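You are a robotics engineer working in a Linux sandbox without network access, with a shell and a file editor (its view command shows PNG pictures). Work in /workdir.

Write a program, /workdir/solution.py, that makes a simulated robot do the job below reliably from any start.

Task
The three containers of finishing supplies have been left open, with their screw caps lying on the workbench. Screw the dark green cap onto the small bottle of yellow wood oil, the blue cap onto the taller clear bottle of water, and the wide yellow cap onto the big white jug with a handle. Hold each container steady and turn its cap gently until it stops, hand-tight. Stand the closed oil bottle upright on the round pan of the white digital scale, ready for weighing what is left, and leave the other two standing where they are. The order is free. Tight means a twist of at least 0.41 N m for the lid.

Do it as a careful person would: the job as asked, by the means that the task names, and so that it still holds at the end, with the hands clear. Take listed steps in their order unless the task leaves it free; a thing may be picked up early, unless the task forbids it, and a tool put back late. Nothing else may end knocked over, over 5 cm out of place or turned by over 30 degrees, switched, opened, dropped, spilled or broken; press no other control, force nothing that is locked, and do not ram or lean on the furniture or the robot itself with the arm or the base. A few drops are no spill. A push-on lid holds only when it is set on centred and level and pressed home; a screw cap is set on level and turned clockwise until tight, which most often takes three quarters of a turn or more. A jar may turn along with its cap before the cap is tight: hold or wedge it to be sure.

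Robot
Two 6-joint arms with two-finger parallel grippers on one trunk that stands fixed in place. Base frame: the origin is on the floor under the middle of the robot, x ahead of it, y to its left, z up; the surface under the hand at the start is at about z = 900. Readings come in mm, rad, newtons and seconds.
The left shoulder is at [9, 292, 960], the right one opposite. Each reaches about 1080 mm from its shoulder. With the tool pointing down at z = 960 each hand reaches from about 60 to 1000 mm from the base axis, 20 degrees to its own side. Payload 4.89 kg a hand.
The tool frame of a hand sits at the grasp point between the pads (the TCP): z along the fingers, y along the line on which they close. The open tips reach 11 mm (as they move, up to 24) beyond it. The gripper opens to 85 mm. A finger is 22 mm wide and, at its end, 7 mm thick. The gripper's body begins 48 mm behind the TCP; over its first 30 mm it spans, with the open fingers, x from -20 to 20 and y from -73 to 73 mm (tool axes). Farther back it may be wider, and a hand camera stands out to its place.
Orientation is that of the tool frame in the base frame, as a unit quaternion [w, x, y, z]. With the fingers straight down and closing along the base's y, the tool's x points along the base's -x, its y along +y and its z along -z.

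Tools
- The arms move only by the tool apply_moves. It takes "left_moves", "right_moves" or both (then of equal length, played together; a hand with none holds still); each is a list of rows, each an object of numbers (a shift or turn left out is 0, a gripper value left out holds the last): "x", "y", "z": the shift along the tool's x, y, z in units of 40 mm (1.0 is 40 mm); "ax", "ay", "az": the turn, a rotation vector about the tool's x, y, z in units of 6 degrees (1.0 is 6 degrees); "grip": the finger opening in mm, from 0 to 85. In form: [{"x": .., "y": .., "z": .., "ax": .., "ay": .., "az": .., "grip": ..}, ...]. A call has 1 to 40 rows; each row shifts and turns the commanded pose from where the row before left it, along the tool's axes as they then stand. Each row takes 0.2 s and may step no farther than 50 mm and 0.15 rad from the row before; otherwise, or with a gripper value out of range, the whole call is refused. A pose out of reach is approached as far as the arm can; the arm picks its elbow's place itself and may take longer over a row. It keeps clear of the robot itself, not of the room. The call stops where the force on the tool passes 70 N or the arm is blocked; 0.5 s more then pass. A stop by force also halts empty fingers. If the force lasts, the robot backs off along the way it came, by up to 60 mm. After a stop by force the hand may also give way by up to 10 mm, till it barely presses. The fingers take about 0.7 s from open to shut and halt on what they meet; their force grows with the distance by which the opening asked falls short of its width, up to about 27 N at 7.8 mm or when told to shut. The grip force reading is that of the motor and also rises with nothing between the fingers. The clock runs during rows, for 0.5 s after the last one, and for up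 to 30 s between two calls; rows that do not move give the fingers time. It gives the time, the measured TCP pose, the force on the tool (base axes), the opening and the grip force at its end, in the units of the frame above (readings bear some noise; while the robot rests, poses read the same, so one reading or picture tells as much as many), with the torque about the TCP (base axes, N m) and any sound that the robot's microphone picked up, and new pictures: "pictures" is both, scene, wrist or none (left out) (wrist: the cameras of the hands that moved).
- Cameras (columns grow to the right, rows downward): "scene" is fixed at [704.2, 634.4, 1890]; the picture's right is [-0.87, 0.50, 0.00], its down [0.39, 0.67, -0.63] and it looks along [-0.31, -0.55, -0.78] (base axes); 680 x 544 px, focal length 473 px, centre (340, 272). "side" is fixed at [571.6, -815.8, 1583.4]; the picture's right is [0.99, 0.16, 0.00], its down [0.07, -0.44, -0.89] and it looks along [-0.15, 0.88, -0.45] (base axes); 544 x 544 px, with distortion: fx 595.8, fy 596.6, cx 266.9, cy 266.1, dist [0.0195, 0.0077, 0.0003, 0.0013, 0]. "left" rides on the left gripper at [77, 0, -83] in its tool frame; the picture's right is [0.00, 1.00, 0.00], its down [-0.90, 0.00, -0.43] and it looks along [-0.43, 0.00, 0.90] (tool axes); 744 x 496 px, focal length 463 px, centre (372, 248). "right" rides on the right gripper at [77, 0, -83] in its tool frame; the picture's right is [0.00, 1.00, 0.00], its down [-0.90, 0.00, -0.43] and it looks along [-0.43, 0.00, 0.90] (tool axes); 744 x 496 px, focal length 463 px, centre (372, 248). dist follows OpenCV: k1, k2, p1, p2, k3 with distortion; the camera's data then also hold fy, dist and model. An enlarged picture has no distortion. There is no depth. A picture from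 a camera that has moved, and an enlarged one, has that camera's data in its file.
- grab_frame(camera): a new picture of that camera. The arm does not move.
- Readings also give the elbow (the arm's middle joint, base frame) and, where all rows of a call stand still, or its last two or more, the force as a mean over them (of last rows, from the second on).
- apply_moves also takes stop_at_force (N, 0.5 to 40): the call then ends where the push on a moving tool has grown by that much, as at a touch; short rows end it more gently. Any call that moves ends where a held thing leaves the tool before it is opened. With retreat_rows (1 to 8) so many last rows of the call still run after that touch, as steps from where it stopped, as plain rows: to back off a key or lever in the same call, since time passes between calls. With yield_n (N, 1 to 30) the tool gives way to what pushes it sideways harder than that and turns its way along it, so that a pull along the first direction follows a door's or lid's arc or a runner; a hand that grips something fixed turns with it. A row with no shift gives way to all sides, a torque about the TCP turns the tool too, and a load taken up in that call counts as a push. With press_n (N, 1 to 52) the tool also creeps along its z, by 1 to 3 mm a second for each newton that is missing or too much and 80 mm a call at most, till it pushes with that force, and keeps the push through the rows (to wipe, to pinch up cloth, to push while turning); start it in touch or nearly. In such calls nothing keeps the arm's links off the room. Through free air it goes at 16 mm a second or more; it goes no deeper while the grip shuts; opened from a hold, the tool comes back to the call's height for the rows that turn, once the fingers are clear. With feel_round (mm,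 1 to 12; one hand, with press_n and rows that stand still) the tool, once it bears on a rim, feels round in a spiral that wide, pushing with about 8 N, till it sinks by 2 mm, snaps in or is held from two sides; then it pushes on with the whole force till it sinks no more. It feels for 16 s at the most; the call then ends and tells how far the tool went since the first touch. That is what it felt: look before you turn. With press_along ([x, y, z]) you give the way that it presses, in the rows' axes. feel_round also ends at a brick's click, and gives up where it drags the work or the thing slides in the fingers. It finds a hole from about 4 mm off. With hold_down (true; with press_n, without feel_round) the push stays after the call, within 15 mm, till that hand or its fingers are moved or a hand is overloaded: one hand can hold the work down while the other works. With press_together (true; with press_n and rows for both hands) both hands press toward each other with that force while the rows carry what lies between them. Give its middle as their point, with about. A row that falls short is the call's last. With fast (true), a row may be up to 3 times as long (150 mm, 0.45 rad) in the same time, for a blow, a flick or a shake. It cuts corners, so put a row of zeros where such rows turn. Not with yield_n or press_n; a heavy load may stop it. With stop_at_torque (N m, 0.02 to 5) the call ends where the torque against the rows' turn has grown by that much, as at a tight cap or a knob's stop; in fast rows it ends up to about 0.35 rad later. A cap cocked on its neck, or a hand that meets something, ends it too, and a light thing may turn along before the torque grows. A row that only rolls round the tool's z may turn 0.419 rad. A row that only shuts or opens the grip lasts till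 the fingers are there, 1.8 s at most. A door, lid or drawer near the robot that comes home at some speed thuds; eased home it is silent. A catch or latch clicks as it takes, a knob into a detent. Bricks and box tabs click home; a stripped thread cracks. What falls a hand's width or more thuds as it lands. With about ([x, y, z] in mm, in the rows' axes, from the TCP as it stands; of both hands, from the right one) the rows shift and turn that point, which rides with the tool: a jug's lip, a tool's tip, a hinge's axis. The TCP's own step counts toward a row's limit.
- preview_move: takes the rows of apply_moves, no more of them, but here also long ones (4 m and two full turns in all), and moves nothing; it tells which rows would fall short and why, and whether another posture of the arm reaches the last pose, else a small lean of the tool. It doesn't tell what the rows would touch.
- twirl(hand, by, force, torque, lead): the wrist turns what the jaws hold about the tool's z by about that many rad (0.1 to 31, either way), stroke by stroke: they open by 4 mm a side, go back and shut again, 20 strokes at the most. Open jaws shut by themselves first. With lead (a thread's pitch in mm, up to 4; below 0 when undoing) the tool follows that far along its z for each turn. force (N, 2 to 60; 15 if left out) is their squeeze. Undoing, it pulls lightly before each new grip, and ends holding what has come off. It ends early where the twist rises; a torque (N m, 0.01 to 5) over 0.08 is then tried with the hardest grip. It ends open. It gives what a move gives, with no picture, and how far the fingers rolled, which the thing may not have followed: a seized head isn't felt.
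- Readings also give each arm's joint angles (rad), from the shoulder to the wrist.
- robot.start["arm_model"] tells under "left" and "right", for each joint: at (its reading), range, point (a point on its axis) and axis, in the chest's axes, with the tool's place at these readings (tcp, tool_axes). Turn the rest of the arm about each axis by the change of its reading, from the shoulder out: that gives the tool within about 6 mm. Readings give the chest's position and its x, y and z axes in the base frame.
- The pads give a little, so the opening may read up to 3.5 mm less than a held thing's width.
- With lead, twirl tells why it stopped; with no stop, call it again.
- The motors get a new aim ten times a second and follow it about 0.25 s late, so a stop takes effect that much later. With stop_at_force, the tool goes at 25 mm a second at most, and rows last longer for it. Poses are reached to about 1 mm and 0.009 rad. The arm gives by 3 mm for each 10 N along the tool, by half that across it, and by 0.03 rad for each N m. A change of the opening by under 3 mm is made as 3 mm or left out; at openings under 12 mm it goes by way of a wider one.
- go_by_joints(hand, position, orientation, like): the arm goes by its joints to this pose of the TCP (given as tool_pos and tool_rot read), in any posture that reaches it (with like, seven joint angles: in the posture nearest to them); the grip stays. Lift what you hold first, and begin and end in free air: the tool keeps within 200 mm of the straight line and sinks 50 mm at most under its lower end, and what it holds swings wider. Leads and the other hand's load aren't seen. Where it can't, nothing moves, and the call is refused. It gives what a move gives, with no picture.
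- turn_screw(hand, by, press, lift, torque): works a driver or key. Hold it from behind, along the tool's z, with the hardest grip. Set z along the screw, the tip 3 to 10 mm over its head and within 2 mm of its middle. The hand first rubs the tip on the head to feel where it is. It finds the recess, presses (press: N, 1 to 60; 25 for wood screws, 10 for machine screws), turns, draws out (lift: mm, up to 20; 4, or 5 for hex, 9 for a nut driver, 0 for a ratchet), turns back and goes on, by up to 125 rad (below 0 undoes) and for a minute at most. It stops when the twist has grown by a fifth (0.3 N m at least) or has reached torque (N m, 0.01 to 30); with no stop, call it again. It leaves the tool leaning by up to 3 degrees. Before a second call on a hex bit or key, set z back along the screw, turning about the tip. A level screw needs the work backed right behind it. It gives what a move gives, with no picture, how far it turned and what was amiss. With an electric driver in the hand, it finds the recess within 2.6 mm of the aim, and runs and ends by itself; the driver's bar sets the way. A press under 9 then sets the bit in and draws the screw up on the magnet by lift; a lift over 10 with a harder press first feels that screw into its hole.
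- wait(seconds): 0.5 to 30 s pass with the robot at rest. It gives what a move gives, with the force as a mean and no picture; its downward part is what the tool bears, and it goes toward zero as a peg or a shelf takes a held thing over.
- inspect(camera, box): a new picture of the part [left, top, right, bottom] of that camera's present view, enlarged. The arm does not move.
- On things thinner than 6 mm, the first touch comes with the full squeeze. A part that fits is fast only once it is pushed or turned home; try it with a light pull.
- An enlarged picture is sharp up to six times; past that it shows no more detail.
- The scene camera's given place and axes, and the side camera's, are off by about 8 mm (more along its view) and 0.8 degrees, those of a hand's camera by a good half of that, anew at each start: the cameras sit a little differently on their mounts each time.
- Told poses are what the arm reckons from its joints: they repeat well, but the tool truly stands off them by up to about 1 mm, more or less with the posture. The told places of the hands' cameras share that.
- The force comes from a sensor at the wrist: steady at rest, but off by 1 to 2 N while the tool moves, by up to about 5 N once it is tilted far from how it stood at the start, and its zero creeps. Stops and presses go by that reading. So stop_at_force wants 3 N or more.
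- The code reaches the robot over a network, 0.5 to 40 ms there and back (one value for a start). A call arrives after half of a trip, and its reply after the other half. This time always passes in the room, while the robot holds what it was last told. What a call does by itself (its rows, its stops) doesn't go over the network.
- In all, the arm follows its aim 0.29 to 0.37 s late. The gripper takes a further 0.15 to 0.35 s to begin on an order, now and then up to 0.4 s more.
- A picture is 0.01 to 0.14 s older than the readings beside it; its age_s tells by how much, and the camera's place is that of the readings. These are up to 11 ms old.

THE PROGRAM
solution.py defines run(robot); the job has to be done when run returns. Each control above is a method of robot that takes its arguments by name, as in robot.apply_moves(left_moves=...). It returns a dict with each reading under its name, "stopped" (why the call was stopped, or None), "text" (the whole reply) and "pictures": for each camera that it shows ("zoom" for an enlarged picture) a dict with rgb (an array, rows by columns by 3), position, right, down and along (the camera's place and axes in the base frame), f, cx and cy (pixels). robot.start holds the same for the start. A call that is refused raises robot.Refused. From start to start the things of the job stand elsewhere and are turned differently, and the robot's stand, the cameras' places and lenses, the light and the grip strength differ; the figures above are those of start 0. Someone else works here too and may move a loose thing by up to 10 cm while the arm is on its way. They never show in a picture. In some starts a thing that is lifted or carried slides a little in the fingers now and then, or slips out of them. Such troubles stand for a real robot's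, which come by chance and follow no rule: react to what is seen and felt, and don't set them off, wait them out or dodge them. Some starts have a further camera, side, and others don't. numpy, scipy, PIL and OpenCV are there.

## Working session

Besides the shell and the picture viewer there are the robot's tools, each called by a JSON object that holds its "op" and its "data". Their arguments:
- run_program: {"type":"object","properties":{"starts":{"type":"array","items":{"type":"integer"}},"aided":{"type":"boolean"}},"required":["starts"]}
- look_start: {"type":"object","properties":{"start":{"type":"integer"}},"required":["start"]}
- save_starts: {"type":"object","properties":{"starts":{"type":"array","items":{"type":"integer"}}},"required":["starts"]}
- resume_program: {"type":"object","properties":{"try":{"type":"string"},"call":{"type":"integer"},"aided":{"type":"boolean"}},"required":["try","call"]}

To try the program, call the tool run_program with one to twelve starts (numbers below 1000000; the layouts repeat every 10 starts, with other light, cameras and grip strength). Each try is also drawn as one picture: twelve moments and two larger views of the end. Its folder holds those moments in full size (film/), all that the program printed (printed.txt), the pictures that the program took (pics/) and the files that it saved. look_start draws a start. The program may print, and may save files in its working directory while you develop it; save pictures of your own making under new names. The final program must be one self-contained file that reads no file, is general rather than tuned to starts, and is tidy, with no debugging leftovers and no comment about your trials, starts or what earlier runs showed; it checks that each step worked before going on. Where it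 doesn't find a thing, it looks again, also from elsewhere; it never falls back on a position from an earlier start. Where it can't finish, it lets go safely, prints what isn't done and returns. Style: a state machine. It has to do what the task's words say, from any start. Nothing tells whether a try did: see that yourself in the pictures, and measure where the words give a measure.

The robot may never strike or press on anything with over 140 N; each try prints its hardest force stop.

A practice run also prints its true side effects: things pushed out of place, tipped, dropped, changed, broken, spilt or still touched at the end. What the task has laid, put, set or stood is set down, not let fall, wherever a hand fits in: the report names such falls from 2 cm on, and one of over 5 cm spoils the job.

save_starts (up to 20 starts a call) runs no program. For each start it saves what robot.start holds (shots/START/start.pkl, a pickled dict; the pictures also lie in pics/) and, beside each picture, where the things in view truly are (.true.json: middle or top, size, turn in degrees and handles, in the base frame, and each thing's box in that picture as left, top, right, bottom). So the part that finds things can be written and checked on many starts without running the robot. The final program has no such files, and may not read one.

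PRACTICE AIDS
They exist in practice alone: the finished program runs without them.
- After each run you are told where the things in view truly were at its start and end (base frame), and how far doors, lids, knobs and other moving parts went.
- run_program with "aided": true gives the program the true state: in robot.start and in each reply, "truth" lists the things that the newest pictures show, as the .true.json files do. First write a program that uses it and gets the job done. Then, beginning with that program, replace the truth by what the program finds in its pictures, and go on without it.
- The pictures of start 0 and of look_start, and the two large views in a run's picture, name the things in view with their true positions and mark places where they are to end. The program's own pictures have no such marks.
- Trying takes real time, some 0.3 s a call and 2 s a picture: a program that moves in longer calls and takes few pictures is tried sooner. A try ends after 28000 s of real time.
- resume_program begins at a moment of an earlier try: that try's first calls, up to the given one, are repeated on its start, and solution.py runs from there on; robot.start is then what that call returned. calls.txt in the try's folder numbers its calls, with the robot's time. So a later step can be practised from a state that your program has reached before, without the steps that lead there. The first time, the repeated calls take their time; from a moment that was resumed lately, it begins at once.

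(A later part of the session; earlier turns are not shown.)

```bash
cd /workdir/dev; wc -l *.py build.sh; cat build.sh; cat p1_model.py
```

```text
    51 dbg.py
    18 e1.py
    19 e2.py
    31 e3.py
    20 e4.py
    20 e5.py
    19 e6.py
    41 e7.py
    11 e8.py
    21 ev.py
    38 fp.py
    13 kin.py
     5 logs.py
    96 mock.py
    10 mont.py
    19 ortho.py
   239 p1_model.py
   393 p2_plan.py
    19 p3_truth.py
   105 p3a_view.py
   113 p3b_find.py
    43 p3c_eyes.py
   105 p4_hands.py
   372 p5_job.py
    41 reg.py
    10 show.py
    12 t1.py
    28 t2.py
    24 t3.py
    17 t4.py
    21 t5.py
    11 t6.py
     4 t7.py
    11 t8.py
     7 t9.py
    23 tplan.py
     8 tplan2.py
    12 vlib.py
    14 why.py
    49 xlib.py
     2 build.sh
  2115 total
#!/bin/sh
cd /workdir/dev; cat p1_model.py p2_plan.py p3a_view.py p3b_find.py p3c_eyes.py p4_hands.py p5_job.py "$@" > ../solution.py; python -m py_compile ../solution.py && wc -l ../solution.py
"""Screw the caps onto the oil bottle, the water bottle and the jug, then stand the oil on the scale.

One hand holds a container while the other sets its cap on and turns it to its stop.
Things are found in the hand cameras' pictures, and every move is checked against a model
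of both arms and of what stands on the bench. Lengths are in mm, in the base frame.
"""
import functools
import heapq
import itertools
from dataclasses import dataclass, replace

import cv2
import numpy as np
from scipy.optimize import least_squares
from scipy.spatial.distance import cdist
from scipy.spatial.transform import Rotation

HANDS = ("left", "right")
UP = np.array([0.0, 0.0, 1.0])
BENCH = 900.0
OPEN = 85.0


class Setback(Exception):
    """A step did not work out; the job goes on from a safe state."""


# ---------------------------------------------------------------- the things of the job

@dataclass
class Mark:
    """A level circle by which a thing is seen: a thin ring, or the top of a solid with a wall of that depth."""
    colour: str
    radius: float
    height: float
    wall: float = None


@dataclass(eq=False)
class Thing:
    """Something on the bench. Each block is (offset along it, half length, half width, rounding, top)."""
    name: str
    radius: float
    height: float
    blocks: tuple
    top: Mark
    xy: np.ndarray = None
    foot: float = BENCH
    yaw: float = 0.0

    def mark(self):
        return self.top

    def at(self, height):
        return np.array([*self.xy, self.foot + height])

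    def spot(self, along, across, height):
        return self.at(height) + turn(self.yaw) @ [along, across, 0.0]


@dataclass(eq=False)
class Cap(Thing):
    depth: float = 0.0       # how far it sinks over the neck before the thread takes
    stop_twist: float = 0.0  # a twist (N m) that only the thread's end stop gives


@dataclass(eq=False)
class Container(Thing):
    cap: Cap = None
    handle: float = 0.0      # from the neck to the upright bar of a handle
    grip_heights: tuple = ()
    twist: float = 0.0       # what its cap has been tightened to (N m)
    closed: bool = False

    def mark(self):
        return replace(self.cap.top, height=self.height + 3.5) if self.closed else self.top


def round_blocks(*steps):
    return tuple((0.0, 0.0, 0.0, radius, top) for radius, top in steps)


def make_things():
    """The oil bottle, the water bottle, the jug and the scale, not yet located."""
    green = Cap("dark green cap", 17, 16, round_blocks((17, 16)), Mark("green", 17, 16, 16), depth=9.5, stop_twist=0.58)
    blue = Cap("blue cap", 17, 16, round_blocks((17, 16)), Mark("blue", 17, 16, 16), depth=9.5, stop_twist=0.58)
    yellow = Cap("yellow cap", 24, 22, round_blocks((24, 22)), Mark("yellow", 23.2, 21, 21), depth=15.5, stop_twist=0.92)
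    oil = Container("oil bottle", 30, 148, round_blocks((30, 104), (25, 116), (17, 152)),
                    Mark("green ring", 15.2, 131), cap=green, grip_heights=(58, 72))
    water = Container("water bottle", 37, 188, round_blocks((37, 138), (31, 149), (24, 160), (17, 192)),
                      Mark("blue ring", 15.2, 171), cap=blue, grip_heights=(85, 105))
    jug = Container("jug", 12, 268, ((-28, 42, 44, 15, 210), (-14, 38, 30, 15, 226), (0, 0, 0, 38, 246),
                                     (0, 0, 0, 24, 272), (50, 20, 44, 15, 142), (48, 21, 0, 12, 232)),
                    Mark("dark", 21, 255, 12), cap=yellow, handle=69, grip_heights=(180,))
    scale = Thing("scale", 73, 37, round_blocks((165, 38)), Mark("white", 73, 37, 0))
    return oil, water, jug, scale


CAP_GRASP = 25.5  # height of the TCP over the rim of a cap that it holds


# ---------------------------------------------------------------- poses and the arms' model

def turn(yaw):
    cos, sin = np.cos(yaw), np.sin(yaw)
    return np.array([[cos, -sin, 0.0], [sin, cos, 0.0], [0.0, 0.0, 1.0]])


def wrapped(angle):
    return (angle + np.pi) % (2 * np.pi) - np.pi


def aimed(azimuth, dip, camera_up=False):
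    """Tool axes with the fingers pointing toward azimuth, dipped below the level, closing level."""
    z = turn(azimuth) @ [np.cos(dip), 0.0, -np.sin(dip)]
    y = turn(azimuth) @ [0.0, -1.0 if camera_up else 1.0, 0.0]
    return np.column_stack([np.cross(y, z), y, z])


def downward(azimuth):
    """Tool axes with the fingers straight down and the camera looking toward azimuth."""
    return aimed(azimuth, np.pi / 2)


def other(hand):
    return HANDS[1 - HANDS.index(hand)]


@functools.lru_cache(maxsize=None)
def hand_spheres(opening):
    """The gripper as rows of x, y, z, radius in the tool frame; the first PADS of them are its pads."""
    tip = np.interp(opening, [0, 34, 48, 60, 74, 85], [24, 23, 21.5, 19, 15, 11])
    half = opening / 2
    rows = [(x, side * (half + 6.5), tip - back, 7)
            for side in (-1, 1) for x in (-4.5, 4.5) for back in (6, 15, 25, 35)]
    for side, t in itertools.product((-1, 1), np.linspace(0, 1, 4)):
        outer = (1 - t) * np.array([half + 22, tip - 52]) + t * np.array([53 + 0.12 * opening, -63 - 0.3 * opening])
        inner = (1 - t) * np.array([half + 7, tip - 45]) + t * np.array([13, -80])
        rows += [(0, side * outer[0], outer[1], 14)] + [(x, side * inner[0], inner[1], 9) for x in (-11, 11)]
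    rows += [(x, y, -60, 12) for x in (-8, 8) for y in (-15, 0, 15)]
    rows += [(0, -18, -84, 26), (0, 18, -84, 26), (0, 0, -118, 39), (0, 0, -145, 40)]
    rows += [(82, 0, -100, 22), (55, 0, -115, 10)]
    rows += [(-42, y, z, 15) for y in (-7, 7) for z in (-94, -114)]
    return np.array(rows, float)


PADS = 16
HAND = len(hand_spheres(OPEN))


class Arm:
    """Kinematics of one arm, elbow up and wrist unflipped; the left is the mirror image of the right."""
    UPPER, FORE, SIDEWAYS, WRIST, TOOL = 425.0, 392.0, 134.0, 100.0, 242.0
    # Swinging outward any farther would bring the shoulder to the bench's edge.
    LOW = np.array([-0.36, -0.75, 0.30, -1.05, 0.33, -2.95])
    HIGH = np.array([1.60, 1.45, 2.70, 4.60, 2.80, 2.95])
    LEVERS = np.array([900.0, 900.0, 600.0, 350.0, 300.0, 110.0])

    def __init__(self, hand, start):
        self.mirror = np.array([1.0, -1.0 if hand == "left" else 1.0, 1.0])
        self.base = (np.array(start["chest position"]) + start["arm_model"][hand]["point"][0]) * self.mirror

    def links(self, joints):
        """For rows of joint angles: the TCPs, the tool axes and the links as (from, to, radius, count)."""
        swing, lift, elbow, pitch, bend, roll = np.atleast_2d(joints).T[:, :, None]
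        ahead = np.cos(swing) * [1, 0, 0] + np.sin(swing) * [0, 1, 0]
        inward = np.cross(UP, ahead)
        upper = np.sin(lift) * ahead + np.cos(lift) * UP
        fore = np.sin(lift + elbow) * ahead + np.cos(lift + elbow) * UP
        link = np.cos(lift + elbow - pitch) * ahead - np.sin(lift + elbow - pitch) * UP
        z = np.cos(bend) * inward + np.sin(bend) * np.cross(inward, link)
        x = -np.cos(roll) * link - np.sin(roll) * np.cross(z, link)
        knee = self.base + self.UPPER * upper
        wrist1 = knee + self.FORE * fore
        wrist2 = wrist1 + self.SIDEWAYS * inward
        wrist3 = wrist2 + self.WRIST * link
        links = [(wrist3 - 25 * z, wrist3 + 70 * z, 42, 4),
                 (wrist2 - 22 * link, wrist2 + 55 * link, 44, 3),
                 (wrist1, wrist1 + 90 * inward, 45, 4),
                 (knee + 7 * inward + 45 * fore, wrist1 + 7 * inward - 40 * fore, 44, 8),
                 (knee, knee + 160 * inward, 62, 4),
                 (self.base + 138 * inward + 110 * upper, knee + 138 * inward - 50 * upper, 54, 6)]
        axes = np.stack([x, np.cross(z, x), z], axis=2) * np.outer(self.mirror, self.mirror)
        return (wrist3 + self.TOOL * z) * self.mirror, axes, links

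    def spheres(self, joints, opening, load=()):
        """Centres (one set for each row of joints) and radii: the hand, 11 of the wrist, 18 of the arm, the load."""
        tcp, axes, links = self.links(joints)
        carried = np.vstack([hand_spheres(opening), *load])
        placed = tcp[:, None] + carried[:, :3] @ axes.transpose(0, 2, 1)
        along = [np.linspace(a, b, count, axis=1) * self.mirror for a, b, _, count in links]
        radii = [np.full(count, radius) for _, _, radius, count in links]
        return (np.concatenate([placed[:, :HAND], *along, placed[:, HAND:]], axis=1),
                np.concatenate([carried[:HAND, 3], *radii, carried[HAND:, 3]]))

    def joints(self, position, axes):
        """The joint angles for a tool pose, or None where it is out of reach."""
        x, z = axes[:, 0] * self.mirror, axes[:, 2] * self.mirror
        wrist3 = position * self.mirror - self.TOOL * z - self.base
        distance = np.hypot(*wrist3[:2])
        if distance < 1.5 * self.SIDEWAYS:
            return None
        swing = np.arctan2(wrist3[1], wrist3[0]) - np.arcsin(self.SIDEWAYS / distance)
        ahead = np.array([np.cos(swing), np.sin(swing), 0.0])
        bend = np.arccos(np.clip(z[1] * ahead[0] - z[0] * ahead[1], -1, 1))
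        slope = np.arctan2(-z @ ahead, -z[2])
        link = np.cos(slope) * ahead - np.sin(slope) * UP
        wrist1 = wrist3 - self.WRIST * link
        out, up = wrist1 @ ahead, wrist1[2]
        cosine = (out ** 2 + up ** 2 - self.UPPER ** 2 - self.FORE ** 2) / (2 * self.UPPER * self.FORE)
        elbow = np.arccos(np.clip(cosine, -1, 1))
        lift = np.arctan2(out, up) - np.arctan2(self.FORE * np.sin(elbow), self.UPPER + self.FORE * np.cos(elbow))
        inward = np.array([-ahead[1], ahead[0], 0.0])
        across = np.cos(bend) * (-np.sin(slope) * ahead - np.cos(slope) * UP) - np.sin(bend) * inward
        roll = np.arctan2(-x @ across, -x @ link)
        joints = np.array([swing, lift, elbow, lift + elbow - slope, bend, roll])
        return joints if np.all((joints >= self.LOW) & (joints <= self.HIGH)) else None


def poses_between(start, end, count):
    """count poses on the straight way from one pose to another, both included."""
    twist = Rotation.from_matrix(start[1].T @ end[1]).as_rotvec()
    return [(start[0] + t * (end[0] - start[0]), start[1] @ Rotation.from_rotvec(t * twist).as_matrix())
            for t in np.linspace(0, 1, count)]


def separation(start, end):
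    """Distance and angle between two poses."""
    return np.linalg.norm(end[0] - start[0]), Rotation.from_matrix(start[1].T @ end[1]).magnitude()


def raised(pose, height):
    return pose[0] + height * UP, pose[1]


def backed(pose, distance):
    return pose[0] - distance * pose[1][:, 2], pose[1]
```

```bash
cd /workdir/dev; cat p2_plan.py
```

```text
# ---------------------------------------------------------------- planning

ROOMY = 25.0  # clearance for travelling
SNUG = 4.0    # least clearance for slow, straight moves
WATCH_HEIGHT = 70.0
CAMERA = np.array([77.0, 0.0, -83.0])
CAMERA_AXES = np.array([[0, 1, 0], [-0.9, 0, -0.43], [-0.43, 0, 0.9]]).T
ROLLS = np.radians(np.arange(-165, 166, 15))
MAST = np.array([(-90, 0, z, 40) for z in range(900, 1450, 50)] + [(-65, 0, 1510, 135)], float)


def comfort(room):
    """A score for a clearance: the first millimetres count most."""
    return 25 * (1 - np.exp(-room / 15))


def in_sight(pose, points, mark):
    """For each point, the chance that a mark there is seen: in the picture, past the fingers and not too aslant."""
    rays = points - pose[0] - pose[1] @ CAMERA
    right, down, depth = (rays @ pose[1] @ CAMERA_AXES).T
    margin = mark.radius + 8
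    right, up, down = (np.abs(right) + margin) / depth, (margin - down) / depth, (down + margin) / depth
    shown = (depth > 0) & (right < 0.78) & (up < 0.52) & (down < np.where(right < 0.3, 0.52, 0.2))
    return shown * np.interp(np.hypot(*rays.T[:2]) / -rays.T[2], (0.6, 1.2), (0.85, 0.2))


@dataclass
class Hold:
    """How a hand takes a container: it comes along its z from ready to pose, then grips or presses."""
    hand: str
    pose: tuple
    ready: tuple
    opening: float
    closed: float  # the opening while it holds; 0 for a press with shut fingers
    score: float


@dataclass
class Capping:
    """Which hand turns the cap, between which two angles of its wrist, and how the other holds."""
    hand: str
    first_roll: float
    last_roll: float
    hold: Hold
    score: float


class Planner:
    """Knows where the arms and the things are, and finds grips and ways between them."""

    def __init__(self, start, things, scale):
        self.arms = {hand: Arm(hand, start) for hand in HANDS}
        self.things = things
        self.scale = scale
        self.used = []  # places where things have stood
        self.random = np.random.default_rng(0)

    def rest(self, hand):
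        return np.array([330.0, 330.0 if hand == "left" else -330.0, 1350.0]), downward(0.0)

    def blocks(self, things):
        """Rows of x, y, yaw, half length, half width, rounding and top."""
        return np.array([(*thing.spot(offset, 0, 0)[:2], thing.yaw, length, width, rounding, thing.foot + top)
                         for thing in things if thing.xy is not None
                         for offset, length, width, rounding, top in thing.blocks]).reshape(-1, 7)

    def back_of_bench(self):
        """The wall, and the strip before it to either side of the scale where odds and ends stand."""
        if self.scale.xy is None:
            return np.empty((0, 7))
        x, y = self.scale.xy
        return np.array([(x + 600, y, 0, 490, 3000, 0, 3000),
                         (x + 430, y + 1200, 0, 500, 1000, 0, BENCH + 330),
                         (x + 430, y - 1500, 0, 500, 1000, 0, BENCH + 110)], float)

    @staticmethod
    def gaps(centres, radii, blocks):
        """For each sphere, its distance from the nearest block."""
        x, y, yaw, length, width, rounding, top = blocks.T
        dx, dy = centres[..., :1] - x, centres[..., 1:2] - y
        u = np.abs(dx * np.cos(yaw) + dy * np.sin(yaw)) - length
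        v = np.abs(dy * np.cos(yaw) - dx * np.sin(yaw)) - width
        side = np.hypot(np.maximum(u, 0), np.maximum(v, 0)) - rounding
        above = centres[..., 2:] - top
        distance = np.hypot(np.maximum(side, 0), np.maximum(above, 0)) + np.minimum(np.maximum(side, above), 0)
        return distance.min(axis=-1, initial=1e3) - radii

    @staticmethod
    def apart(first, second):
        """For each set of the first spheres, the least gap to the second ones."""
        (centres, radii), (others, other_radii) = first, second
        gaps = (cdist(centres.reshape(-1, 3), others.reshape(-1, 3)) - other_radii).min(axis=1)
        return (gaps.reshape(centres.shape[:2]) - radii).min(axis=1)

    def clearance(self, hand, joints, opening, load=(), partner=None, touching=None):
        """For each row of joints, the least gap to anything; the pads and the load may meet touching."""
        centres, radii = spheres = self.arms[hand].spheres(joints, opening, load)
        body, arm = slice(PADS, HAND + 29), slice(HAND + 11, HAND + 29)
        blocks = np.vstack([self.blocks(t for t in self.things if t is not touching), self.back_of_bench()])
        gaps = self.gaps(centres, radii, blocks)
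        headroom = centres[..., 2] - radii - BENCH
        headroom[:, PADS:HAND] -= 14
        headroom[:, HAND:HAND + 29] -= 30
        if touching is None:
            gaps = np.minimum(gaps, headroom)
        else:
            near = self.gaps(centres[:, body], radii[body], self.blocks([touching])) + 8
            gaps[:, body] = np.minimum(gaps[:, body], np.minimum(near, headroom[:, body]))
        own = np.linalg.norm(centres[:, :HAND, None] - centres[:, None, arm], axis=3) - radii[:HAND, None] - radii[arm]
        least = np.min([gaps.min(axis=1), own.min(axis=(1, 2)), self.apart(spheres, (MAST[:, :3], MAST[:, 3]))], axis=0)
        return least if partner is None else np.minimum(least, self.apart(spheres, partner))

    def along(self, hand, poses, opening, **context):
        """The least clearance on straight moves through these poses; -inf where the arm can't follow."""
        way = [poses[0]]
        for start, end in zip(poses, poses[1:]):
            distance, angle = separation(start, end)
            way += poses_between(start, end, 2 + int(max(distance / 25, angle / 0.12)))[1:]
        joints = []
        for pose in way:
            joints.append(self.arms[hand].joints(*pose))
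            if joints[-1] is None or np.abs(joints[-1] - joints[-2:][0]).max() > 0.6:
                return -np.inf
        return self.clearance(hand, np.array(joints), opening, **context).min()

    def free_height(self, hand, pose, opening, **context):
        """How far straight above a pose the hand has room to travel."""
        best = (-np.inf, 0)
        for height in range(0, 400, 20):
            room = self.along(hand, [raised(pose, height)], opening, **context)
            if room >= ROOMY:
                return height
            if height and room < min(best[0], 0):
                break
            best = max(best, (room - 0.01 * height, height))
        return best[1]

    def route(self, hand, start, goal, opening, count=45, **context):
        """Joint angles to pass through from start to goal (a lazy search over a few way points), or None."""
        arm = self.arms[hand]
        margin = min(ROOMY, self.clearance(hand, [start, goal], opening, **context).min()) - 3
        ends = [(tcp, axes) for tcp, axes in zip(*arm.links([start, goal])[:2])]
        hints = [arm.joints(*raised(backed(end, back), height)) for end in ends
                 for back, height in ((0, 70), (0, 150), (0, 260), (80, 0), (160, 0), (120, 120), (160, 260))]
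        mixed = start + self.random.random((4 * count, 1)) * (goal - start)
        scattered = mixed + self.random.normal([0, -0.3, 0, 0, 0, 0], [0.3, 0.3, 0.35, 0.4, 0.3, 0.5], mixed.shape)
        extra = [arm.joints(*self.rest(hand))] + [q for q in hints if q is not None] + list(scattered)
        extra = np.clip(extra, arm.LOW, arm.HIGH)
        nodes = np.vstack([start, goal, extra[self.clearance(hand, extra, opening, **context) > margin + 3][:count]])
        cost = cdist(nodes * arm.LEVERS, nodes * arm.LEVERS) + 50
        queue, reached = [(0.0, 0.0, (0,))], set()
        while queue:
            _, spent, path = heapq.heappop(queue)
            if path[-1] in reached:
                continue
            if len(path) > 1:
                a, b = nodes[list(path[-2:])]
                steps = np.linspace(a, b, 3 + int(np.abs(b - a) @ arm.LEVERS / 30))
                if any(self.clearance(hand, part, opening, **context).min() < margin for part in (steps[3::6], steps)
                       if len(part)):
                    continue
            if path[-1] == 1:
                return nodes[list(path)]
            reached.add(path[-1])
            for node in set(range(len(nodes))) - reached:
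                total = spent + cost[path[-1], node]
                heapq.heappush(queue, (total + cost[node, 1], total, path + (node,)))
        return self.route(hand, start, goal, opening, 130, **context) if count < 130 else None

    def parked(self, hand):
        return self.arms[hand].spheres(self.arms[hand].joints(*self.rest(hand)), OPEN)

    def ease(self, hand, joints):
        """A score that is high for a posture near the resting one and well inside the joints' ranges."""
        slack = min(np.minimum(joints - Arm.LOW, Arm.HIGH - joints).min(), 0.25)
        return 30 * slack - np.abs(joints - self.arms[hand].joints(*self.rest(hand))) @ [2, 1, 1, 2, 1, 1]

    def places(self, step):
        """Points of the bench between the things."""
        known = np.array([thing.xy for thing in self.things if thing.xy is not None] + self.used)
        return np.array(list(itertools.product(*(np.arange(low, high + step, step)
                                                 for low, high in zip(known.min(axis=0), known.max(axis=0))))))

    def free_spot(self, hand, height, azimuths):
        """Downward poses, one for each azimuth, at a roomy place; None if there is none."""
        best = (-np.inf, None)
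        for x, y in self.places(40):
            poses = [(np.array([x, y, BENCH + height]), downward(azimuth)) for azimuth in azimuths]
            joints = [self.arms[hand].joints(*pose) for pose in poses]
            if all(q is not None for q in joints):
                room = self.clearance(hand, np.array(joints), OPEN, partner=self.parked(other(hand))).min()
                score = min(room, 50) + self.ease(hand, np.mean(joints, axis=0)) - 0.03 * x
                if room >= ROOMY and score > best[0]:
                    best = (score, poses)
        return best[1]

    def cap_place(self, hand, grasp, near, **context):
        """The pose that puts a held cap down in the open, within both hands' reach if possible.

        The grasp is the hand's pose from the middle of the cap's rim."""
        places = self.places(30)
        room = self.gaps(np.insert(places, 2, BENCH + 10, axis=1), 0, np.vstack([self.blocks(self.things), self.back_of_bench()]))
        shared = [all(arm.joints(np.array([*xy, BENCH + CAP_GRASP]), downward(0)) is not None for arm in self.arms.values())
                  for xy in places]
        scores = np.minimum(room, 110) + 60 * np.array(shared) - 0.1 * np.linalg.norm(places - near, axis=1)
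        for index, swing in itertools.product(np.argsort(-scores)[:40], np.radians((0, 45, -45, 90, -90, 135, -135, 180))):
            pose = np.array([*places[index], BENCH]) + turn(swing) @ grasp[0], turn(swing) @ grasp[1]
            if self.along(hand, [raised(pose, 14), backed(pose, 80)], **context) >= 8:
                return pose
        return None

    def cap_grasps(self, hand, cap, leans):
        """Poses for taking a cap off the bench, as (score, pose), the best first."""
        found = []
        for lean, azimuth in itertools.product(np.radians(leans), np.radians(range(0, 360, 15))):
            for camera_up in (False, True) if lean else (False,):
                axes = aimed(azimuth, np.pi / 2 - lean, camera_up)
                pose = cap.at(9.5 + 7 * np.sin(lean)) - 16 * axes[:, 2], axes
                room = self.along(hand, [pose, backed(pose, 80)], 2 * cap.radius + 18, touching=cap,
                                  partner=self.parked(other(hand)))
                if room >= SNUG:
                    aslant = abs(lean + (-0.5 if camera_up else 0.5))
                    found.append((comfort(room) - 2 * abs(self.arms[hand].joints(*pose)[5]) - 5 * lean - 15 * aslant, pose))
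        return sorted(found, key=lambda item: -item[0])

    def grip_poses(self, container):
        """Side grips on a bottle's body or on the jug's handle."""
        for azimuth, dip, height, camera_up in itertools.product(
                np.radians(range(0, 360, 10)), np.radians((20, 28, 36)), container.grip_heights, (False, True)):
            axes = aimed(azimuth, dip, camera_up)
            if not container.handle:
                short = max(0.0, container.radius + 4 - 48 * np.cos(dip) + 20 * np.sin(dip))
                if short < 11:
                    yield container.at(height) - short * (turn(azimuth) @ [1, 0, 0]), axes
            elif np.cos(azimuth - container.yaw) < -0.4:
                yield container.spot(container.handle, 0, height) - 8 * axes[:, 2], axes

    def press_poses(self, jug):
        """Poses that put the shut fingertips on the jug's sloping shoulder, opposite its handle."""
        for azimuth, dip, across, camera_up in itertools.product(
                np.radians(range(0, 360, 10)), np.radians((35, 45, 55)), (-18, 0, 18), (False, True)):
            axes = aimed(azimuth, dip, camera_up)
            if np.cos(azimuth - jug.yaw) > -0.6:
                yield jug.spot(-64, across, 227) - 22 * axes[:, 2], axes

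    def holds(self, hand, container):
        """Ways for this hand to hold a container where it stands, the best first."""
        opening = 46.0 if container.handle else OPEN
        options = [(pose, backed(pose, container.radius + 48), opening, 2 * container.radius)
                   for pose in self.grip_poses(container)]
        if container.handle:
            options += [(pose, raised(backed(pose, 30), 25), 0.0, 0.0) for pose in self.press_poses(container)]
        found = []
        for pose, ready, opening, closed in options:
            joints = self.arms[hand].joints(*pose)
            if joints is None or self.clearance(hand, joints, opening, touching=container)[0] < SNUG:
                continue
            room = min(self.along(hand, [pose, ready], opening, touching=container),
                       self.along(hand, [ready, raised(ready, 60)], opening))
            if room >= SNUG:
                score = comfort(room) + self.ease(hand, joints) + (8 if closed else 0)
                found.append(Hold(hand, pose, ready, opening, closed, score))
        return sorted(found, key=lambda hold: -hold.score)

    def over_neck(self, hand, container, roll, height=0.0):
        """The pose that holds the cap this high over its seat, with the wrist at this angle; None out of reach."""
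        position = container.at(container.height - container.cap.depth + CAP_GRASP + height)
        joints = next((q for q in (self.arms[hand].joints(position, downward(a)) for a in (0, 1)) if q is not None), None)
        if joints is None:
            return None
        return position, self.arms[hand].links([*joints[:5], roll])[1][0]

    def capping(self, container, hands=HANDS):
        """The best way to hold this container and turn its cap, or None."""
        plans = []
        for hand in hands:
            if self.over_neck(hand, container, 0.0, WATCH_HEIGHT) is None:
                continue
            opening = 2 * container.cap.radius + 12
            joints = np.array([self.arms[hand].joints(*self.over_neck(hand, container, roll)) for roll in ROLLS])
            alone = self.clearance(hand, joints, opening, touching=container)
            spheres = self.arms[hand].spheres(joints, opening)
            for hold in self.holds(other(hand), container)[:60]:
                holder = self.arms[hold.hand]
                room = np.minimum(alone, self.apart(spheres, holder.spheres(holder.joints(*hold.pose), hold.closed)) - 4)
                for steps in (4, 6, 8):
                    for first in range(len(ROLLS) - steps):
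                        least = room[first:first + steps + 1].min()
                        ends = ROLLS[[first, first + steps]]
                        if least >= SNUG:
                            score = hold.score + comfort(least) + steps / 2 - abs(ends.mean())
                            plans.append(Capping(hand, *(ends[::-1] if hand == "left" else ends), hold, score))
        return max(plans, key=lambda plan: plan.score, default=None)

    def viewpoint(self, hand, thing, opening, load=(), partner=None):
        """A pose from which the hand's camera has a close and open view of a thing, or None."""
        best, target = (-np.inf, None), thing.at(thing.mark().height)
        blocks = self.blocks(t for t in self.things if t is not thing)
        stations = ((0, 95), (20, 130), (60, 170)) + (() if load else ((120, 220), (170, 290)))
        for (back, height), azimuth in itertools.product(stations, np.radians(range(0, 360, 15))):
            pose = target + turn(azimuth) @ [-back, 0, height], downward(azimuth)
            joints = self.arms[hand].joints(*pose)
            if joints is None:
                continue
            room = self.clearance(hand, joints, opening, load, partner)[0]
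            ray = np.linspace(target, pose[0] + pose[1] @ CAMERA, 14)[None, 1:], np.linspace(thing.radius, 5, 13)
            sight = min(self.gaps(*ray, blocks).min(), self.apart(ray, partner)[0])
            sight += 30 * (in_sight(pose, target, thing.mark()) - 0.85)
            score = min(room, ROOMY + 5) + 2 * min(sight, 8) - 0.08 * (back + height) + self.ease(hand, joints)
            if room >= 15 and score > best[0]:
                best = (score, pose)
        return best[1]

    def carry_way(self, hold, bottle, partner):
        """Upright poses that take a held bottle low over the bench, up beside the scale and over its pan."""
        axes, foot = hold.pose[1], bottle.at(0)
        load = [(*(axes.T @ (bottle.at(height) - hold.pose[0])), bottle.radius + 3) for height in range(30, 150, 25)]
        over = self.scale.at(self.scale.height + 12)
        toward = np.arctan2(*(foot - over)[1::-1])
        ways = []
        for swing, side, detour in itertools.product(np.radians((0, -25, 25, -50, 50, -90, 90, -130, 130)),
                                                     (0, 0.5, -0.5, 1.0, -1.0), (0, 90, -90, 170, -170)):
            beside = over + turn(toward + side) @ [215, 0, 0]
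            middle = (foot + beside) / 2 + turn(toward) @ [0, detour, 0]
            low = bottle.foot + 16
            stops = [(foot[:2], low, 0), (middle[:2], low, 0.5), (beside[:2], low, 1),
                     (beside[:2], over[2], 1), (over[:2], over[2], 1)]
            poses = [(np.array([*xy, z]) + turn(t * swing) @ (hold.pose[0] - foot), turn(t * swing) @ axes)
                     for xy, z, t in stops]
            end = raised(poses[-1], -12)
            room = self.along(hold.hand, [end, backed(end, 90)], OPEN, partner=partner, touching=bottle)
            if room >= SNUG:
                room = min(room, self.along(hold.hand, poses, hold.closed, load=load, partner=partner, touching=bottle))
            if room >= SNUG:
                ease = self.ease(hold.hand, self.arms[hold.hand].joints(*end))
                ways.append((comfort(room) + ease - 2 * abs(swing) - 2 * abs(side) - 0.02 * abs(detour), poses))
                if len(ways) >= 6:
                    break
        return max(ways, key=lambda way: way[0], default=None)

    def carrying(self, bottle):
        """The best side grip, with the camera over the cap, for taking the bottle to the scale; or None."""
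        plans = []
        for hand in HANDS:
            if np.linalg.norm(self.scale.xy - (self.arms[hand].base * self.arms[hand].mirror)[:2]) > 1020:
                continue
            watching = [hold for hold in self.holds(hand, bottle) if hold.pose[1][2, 0] > 0 and hold.pose[1][2, 2] < -0.4]
            for hold in watching[:30]:
                way = self.carry_way(hold, bottle, self.parked(other(hand)))
                if way is not None:
                    plans.append((hold.score + way[0], hold))
                if len(plans) >= 4:
                    break
        return max(plans, key=lambda plan: plan[0], default=(0, None))[1]


class Search:
    """Keeps track of where the wanted things may still be, and picks the lookouts that are likeliest to show them."""

    def __init__(self, planner, things):
        spots = np.array(list(itertools.product(range(200, 950, 40), range(-600, 601, 40))), float)
        self.spots, self.chances = {}, {}
        for thing in things:
            places, chances = spots, 1 / (1 + ((np.abs(spots - [480, 0]) / [250, 400]) ** 4).sum(axis=1))
            if thing.xy is not None:
                chances = np.append(0.03 * chances + np.exp(-np.linalg.norm(spots - thing.xy, axis=1) / 70), 150)
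                places = np.vstack([spots, thing.xy])
            self.spots[thing] = np.insert(places, 2, thing.foot + thing.mark().height, axis=1)
            self.chances[thing] = chances
        self.lookouts = []
        for hand, x, y, azimuth in itertools.product(HANDS, (330, 420, 520, 590, 650), (130, 230, 330, 410), (0, -60, 60)):
            pose = np.array([x, y if hand == "left" else -y, 1350.0]), downward(np.radians(azimuth))
            if planner.along(hand, [pose], OPEN, partner=planner.parked(other(hand))) >= ROOMY:
                self.lookouts.append((hand, pose, {t: in_sight(pose, self.spots[t], t.mark()) for t in things}))

    def wanted(self):
        return list(self.chances)

    def found(self, things):
        for thing in things:
            del self.chances[thing]

    def next_lookout(self, poses):
        def worth(lookout):
            hand, pose, sights = lookout
            distance, angle = separation(poses[hand], pose)
            gain = sum(chances @ sights[thing] / chances.sum() for thing, chances in self.chances.items())
            return gain / (1 + 0.2 * (distance > 20) + distance / 1500 + angle / 4)

        hand, pose, sights = self.lookouts.pop(int(np.argmax([worth(lookout) for lookout in self.lookouts])))
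        for thing in self.chances:
            self.chances[thing] *= 1 - sights[thing]
        return hand, pose
```

```bash
cd /workdir/dev; cat p4_hands.py; cat dbg.py
```

```text
# ---------------------------------------------------------------- moving the hands

class Hands:
    """Turns poses into the robot's rows and keeps its latest readings."""

    def __init__(self, robot, planner):
        self.robot = robot
        self.planner = planner
        self.reading = robot.start
        self.load = {hand: [] for hand in HANDS}

    def pose(self, hand):
        rotation = Rotation.from_quat(np.roll(self.reading[hand + "_tool_rot"], -1))
        return np.array(self.reading[hand + "_tool_pos"], float), rotation.as_matrix()

    def joints(self, hand):
        return np.delete(self.reading[hand + "_joint angles"], 2)

    def opening(self, hand):
        return float(np.clip(self.reading[hand + "_grip_width"], 0, OPEN))

    def force(self, hand):
        return np.array(self.reading[hand + "_wrist_force"])

    def twist(self, hand):
        return self.reading[hand + "_torque"][2]

    def context(self, hand):
        """What the planner needs to know of this hand's fingers and load, and of the other arm."""
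        mate = other(hand)
        return dict(opening=self.opening(hand), load=self.load[hand],
                    partner=self.planner.arms[mate].spheres(self.joints(mate), self.opening(mate), self.load[mate]))

    def play(self, hand, rows, **options):
        """Plays rows; returns why they stopped early, or None."""
        for first in range(0, len(rows), 40):
            self.reading = self.robot.apply_moves(**{hand + "_moves": rows[first:first + 40]}, **options)
            if self.reading["stopped"]:
                return self.reading["stopped"]
        return None

    def follow(self, hand, poses, **options):
        rows, (position, axes) = [], self.pose(hand)
        for next_position, next_axes in poses:
            shift = axes.T @ (next_position - position) / 40
            twist = Rotation.from_matrix(axes.T @ next_axes).as_rotvec(degrees=True) / 6
            rows.append(dict(zip(("x", "y", "z", "ax", "ay", "az"), map(float, [*shift, *twist]))))
            position, axes = next_position, next_axes
        return self.play(hand, rows, **options)

    def toward(self, hand, pose, step=30.0, **options):
        """A straight move; returns why it stopped early, or None."""
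        distance, angle = separation(self.pose(hand), pose)
        count = 2 + int(max(distance / step, angle / 0.13))
        return self.follow(hand, poses_between(self.pose(hand), pose, count)[1:], **options)

    def move(self, hand, pose, step=30.0, within=None, **options):
        """A straight move that has to arrive; with within, it is corrected to that many mm."""
        for _ in range(4):
            stopped = self.toward(hand, pose, step, **options)
            distance, angle = separation(self.pose(hand), pose)
            if stopped or distance > 12 or angle > 0.1:
                raise Setback(f"the {hand} hand did not get through: {stopped or 'it fell short'}")
            if within is None or (distance < within and angle < 0.012):
                return

    def travel(self, hand, pose):
        """Rises until there is room, goes round whatever is in the way and comes straight down to the pose."""
        arm, context = self.planner.arms[hand], self.context(hand)
        if np.all(np.less(separation(self.pose(hand), pose), (12, 0.05))):
            return self.move(hand, pose, within=3.0)
        rise, drop = (self.planner.free_height(hand, end, **context) for end in (self.pose(hand), pose))
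        entry = raised(pose, drop)
        if self.planner.along(hand, [entry, pose], **context) < 0:
            raise Setback(f"the {hand} hand has no room where it has to go")
        if rise:
            self.move(hand, raised(self.pose(hand), rise), step=20)
        route = self.planner.route(hand, self.joints(hand), arm.joints(*entry), **context)
        if route is None:
            raise Setback(f"no free way for the {hand} arm")
        for start, end in zip(route, route[1:]):
            dense = list(zip(*arm.links(np.linspace(start, end, 21))[:2]))
            distance, angle = 20 * np.max([separation(a, b) for a, b in zip(dense, dense[1:])], axis=0)
            count = 2 + int(max(distance / 36, angle / 0.125, np.abs(end - start).max() / 0.14))
            stopped = self.follow(hand, list(zip(*arm.links(np.linspace(start, end, count)[1:])[:2])))
            if stopped or np.abs(self.joints(hand) - end).max() > 0.2:
                raise Setback(f"the {hand} arm did not get through: {stopped or 'it fell short'}")
        if drop:
            self.move(hand, entry, within=1.5)
        self.move(hand, pose, step=20, within=1.5)

    def grip(self, hand, opening):
        """Opens or shuts the fingers; returns the opening that they end at."""
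        self.play(hand, [{"grip": float(opening)}])
        return self.opening(hand)

    def lower(self, hand, distance):
        """Goes straight down, at most this far; tells whether it touched something."""
        return bool(self.toward(hand, raised(self.pose(hand), -distance), step=2.5, stop_at_force=4))

    def grab_frame(self, hand):
        self.reading = {**self.reading, **self.robot.grab_frame(camera=hand)}
        return self.reading["pictures"][hand]




# ---- development only
import pickle, sys, time
_LOG = []
_grab = Hands.grab_frame
def _grab_logged(self, hand):
    p = _grab(self, hand)
    f = sys._getframe(1); names = []
    while f and len(names) < 5:
        names.append(f.f_code.co_name); f = f.f_back
    job = _JOB[0]
    ok, png = cv2.imencode('.png', p['rgb'][:, :, ::-1])
    _LOG.append(dict({k: v for k, v in p.items() if k != 'rgb'}, png=png, hand=hand, pose=self.pose(hand), width=self.opening(hand),
                     clock=self.reading['clock'], truth=self.reading.get('truth'), where=names,
                     container=job.container and job.container.name, closed=[c.closed for c in job.containers],
                     belief={t.name: (None if t.xy is None else t.xy.copy(), t.yaw, t.foot) for t in job.things}))
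    return p
Hands.grab_frame = _grab_logged
_play = Hands.play
_TR = []
def _play_logged(self, hand, rows, **o):
    r = _play(self, hand, rows, **o)
    f = sys._getframe(1); names = []
    while f and f.f_code.co_name != 'run':
        names.append(f.f_code.co_name); f = f.f_back
    l = self.reading
    _TR.append(f"{l['clock']:.1f} {hand[0]} {'<'.join(n for n in names if n not in ('follow','toward'))} n{len(rows)} p{l[hand+'_tool_pos']} q6 {l[hand+'_joint angles'][6]} F{l[hand+'_wrist_force']} T{l[hand+'_torque'][2]} w{l[hand+'_grip_width']}/{l[hand+'_gripper_force']} {(r or '')[:120]} {l.get('sound') or l.get('sounds') or l.get('heard') or ''}")
    extra = [k for k in l if k.split('_')[0] not in ('left', 'right') and k not in ('stopped', 'text', 'clock', 'chest position', 'chest axes', 'truth', 'pictures') and 'joints allow' not in k]
    if extra: _TR[-1] += ' ' + str({k: l[k] for k in extra})
    return r
Hands.play = _play_logged
_JOB = []
_locate = Eyes.locate
def _locate_logged(self, thing, view):
    r = _locate(self, thing, view)
    if _LOG:
        _LOG[-1].setdefault('found', {})[thing.name] = r
        _LOG[-1].setdefault('marks', {})[thing.name] = (tuple(vars(thing.mark()).values()), thing.foot)
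        _LOG[-1]['mount'] = self.mounts[view.hand].copy(); _LOG[-1]['wood'] = self.wood[view.hand].copy()
    return r
Eyes.locate = _locate_logged
MAX_SETBACKS = 3
def run(robot):
    job = Job(robot); _JOB[:] = [job]; _LOG.clear(); _TR.clear()
    t = time.process_time(); t0 = time.time(); _START = robot.start
    try:
        job.run()
    finally:
        print('cpu %.0f s, real %.0f s, %d pictures, %d moves, clock %.0f' % (time.process_time() - t, time.time() - t0, len(_LOG), len(_TR), job.hands.reading['clock']))
        pickle.dump(_LOG, open('log.pkl', 'wb')); open('trace.txt', 'w').write('\n'.join(_TR) + '\n')
```

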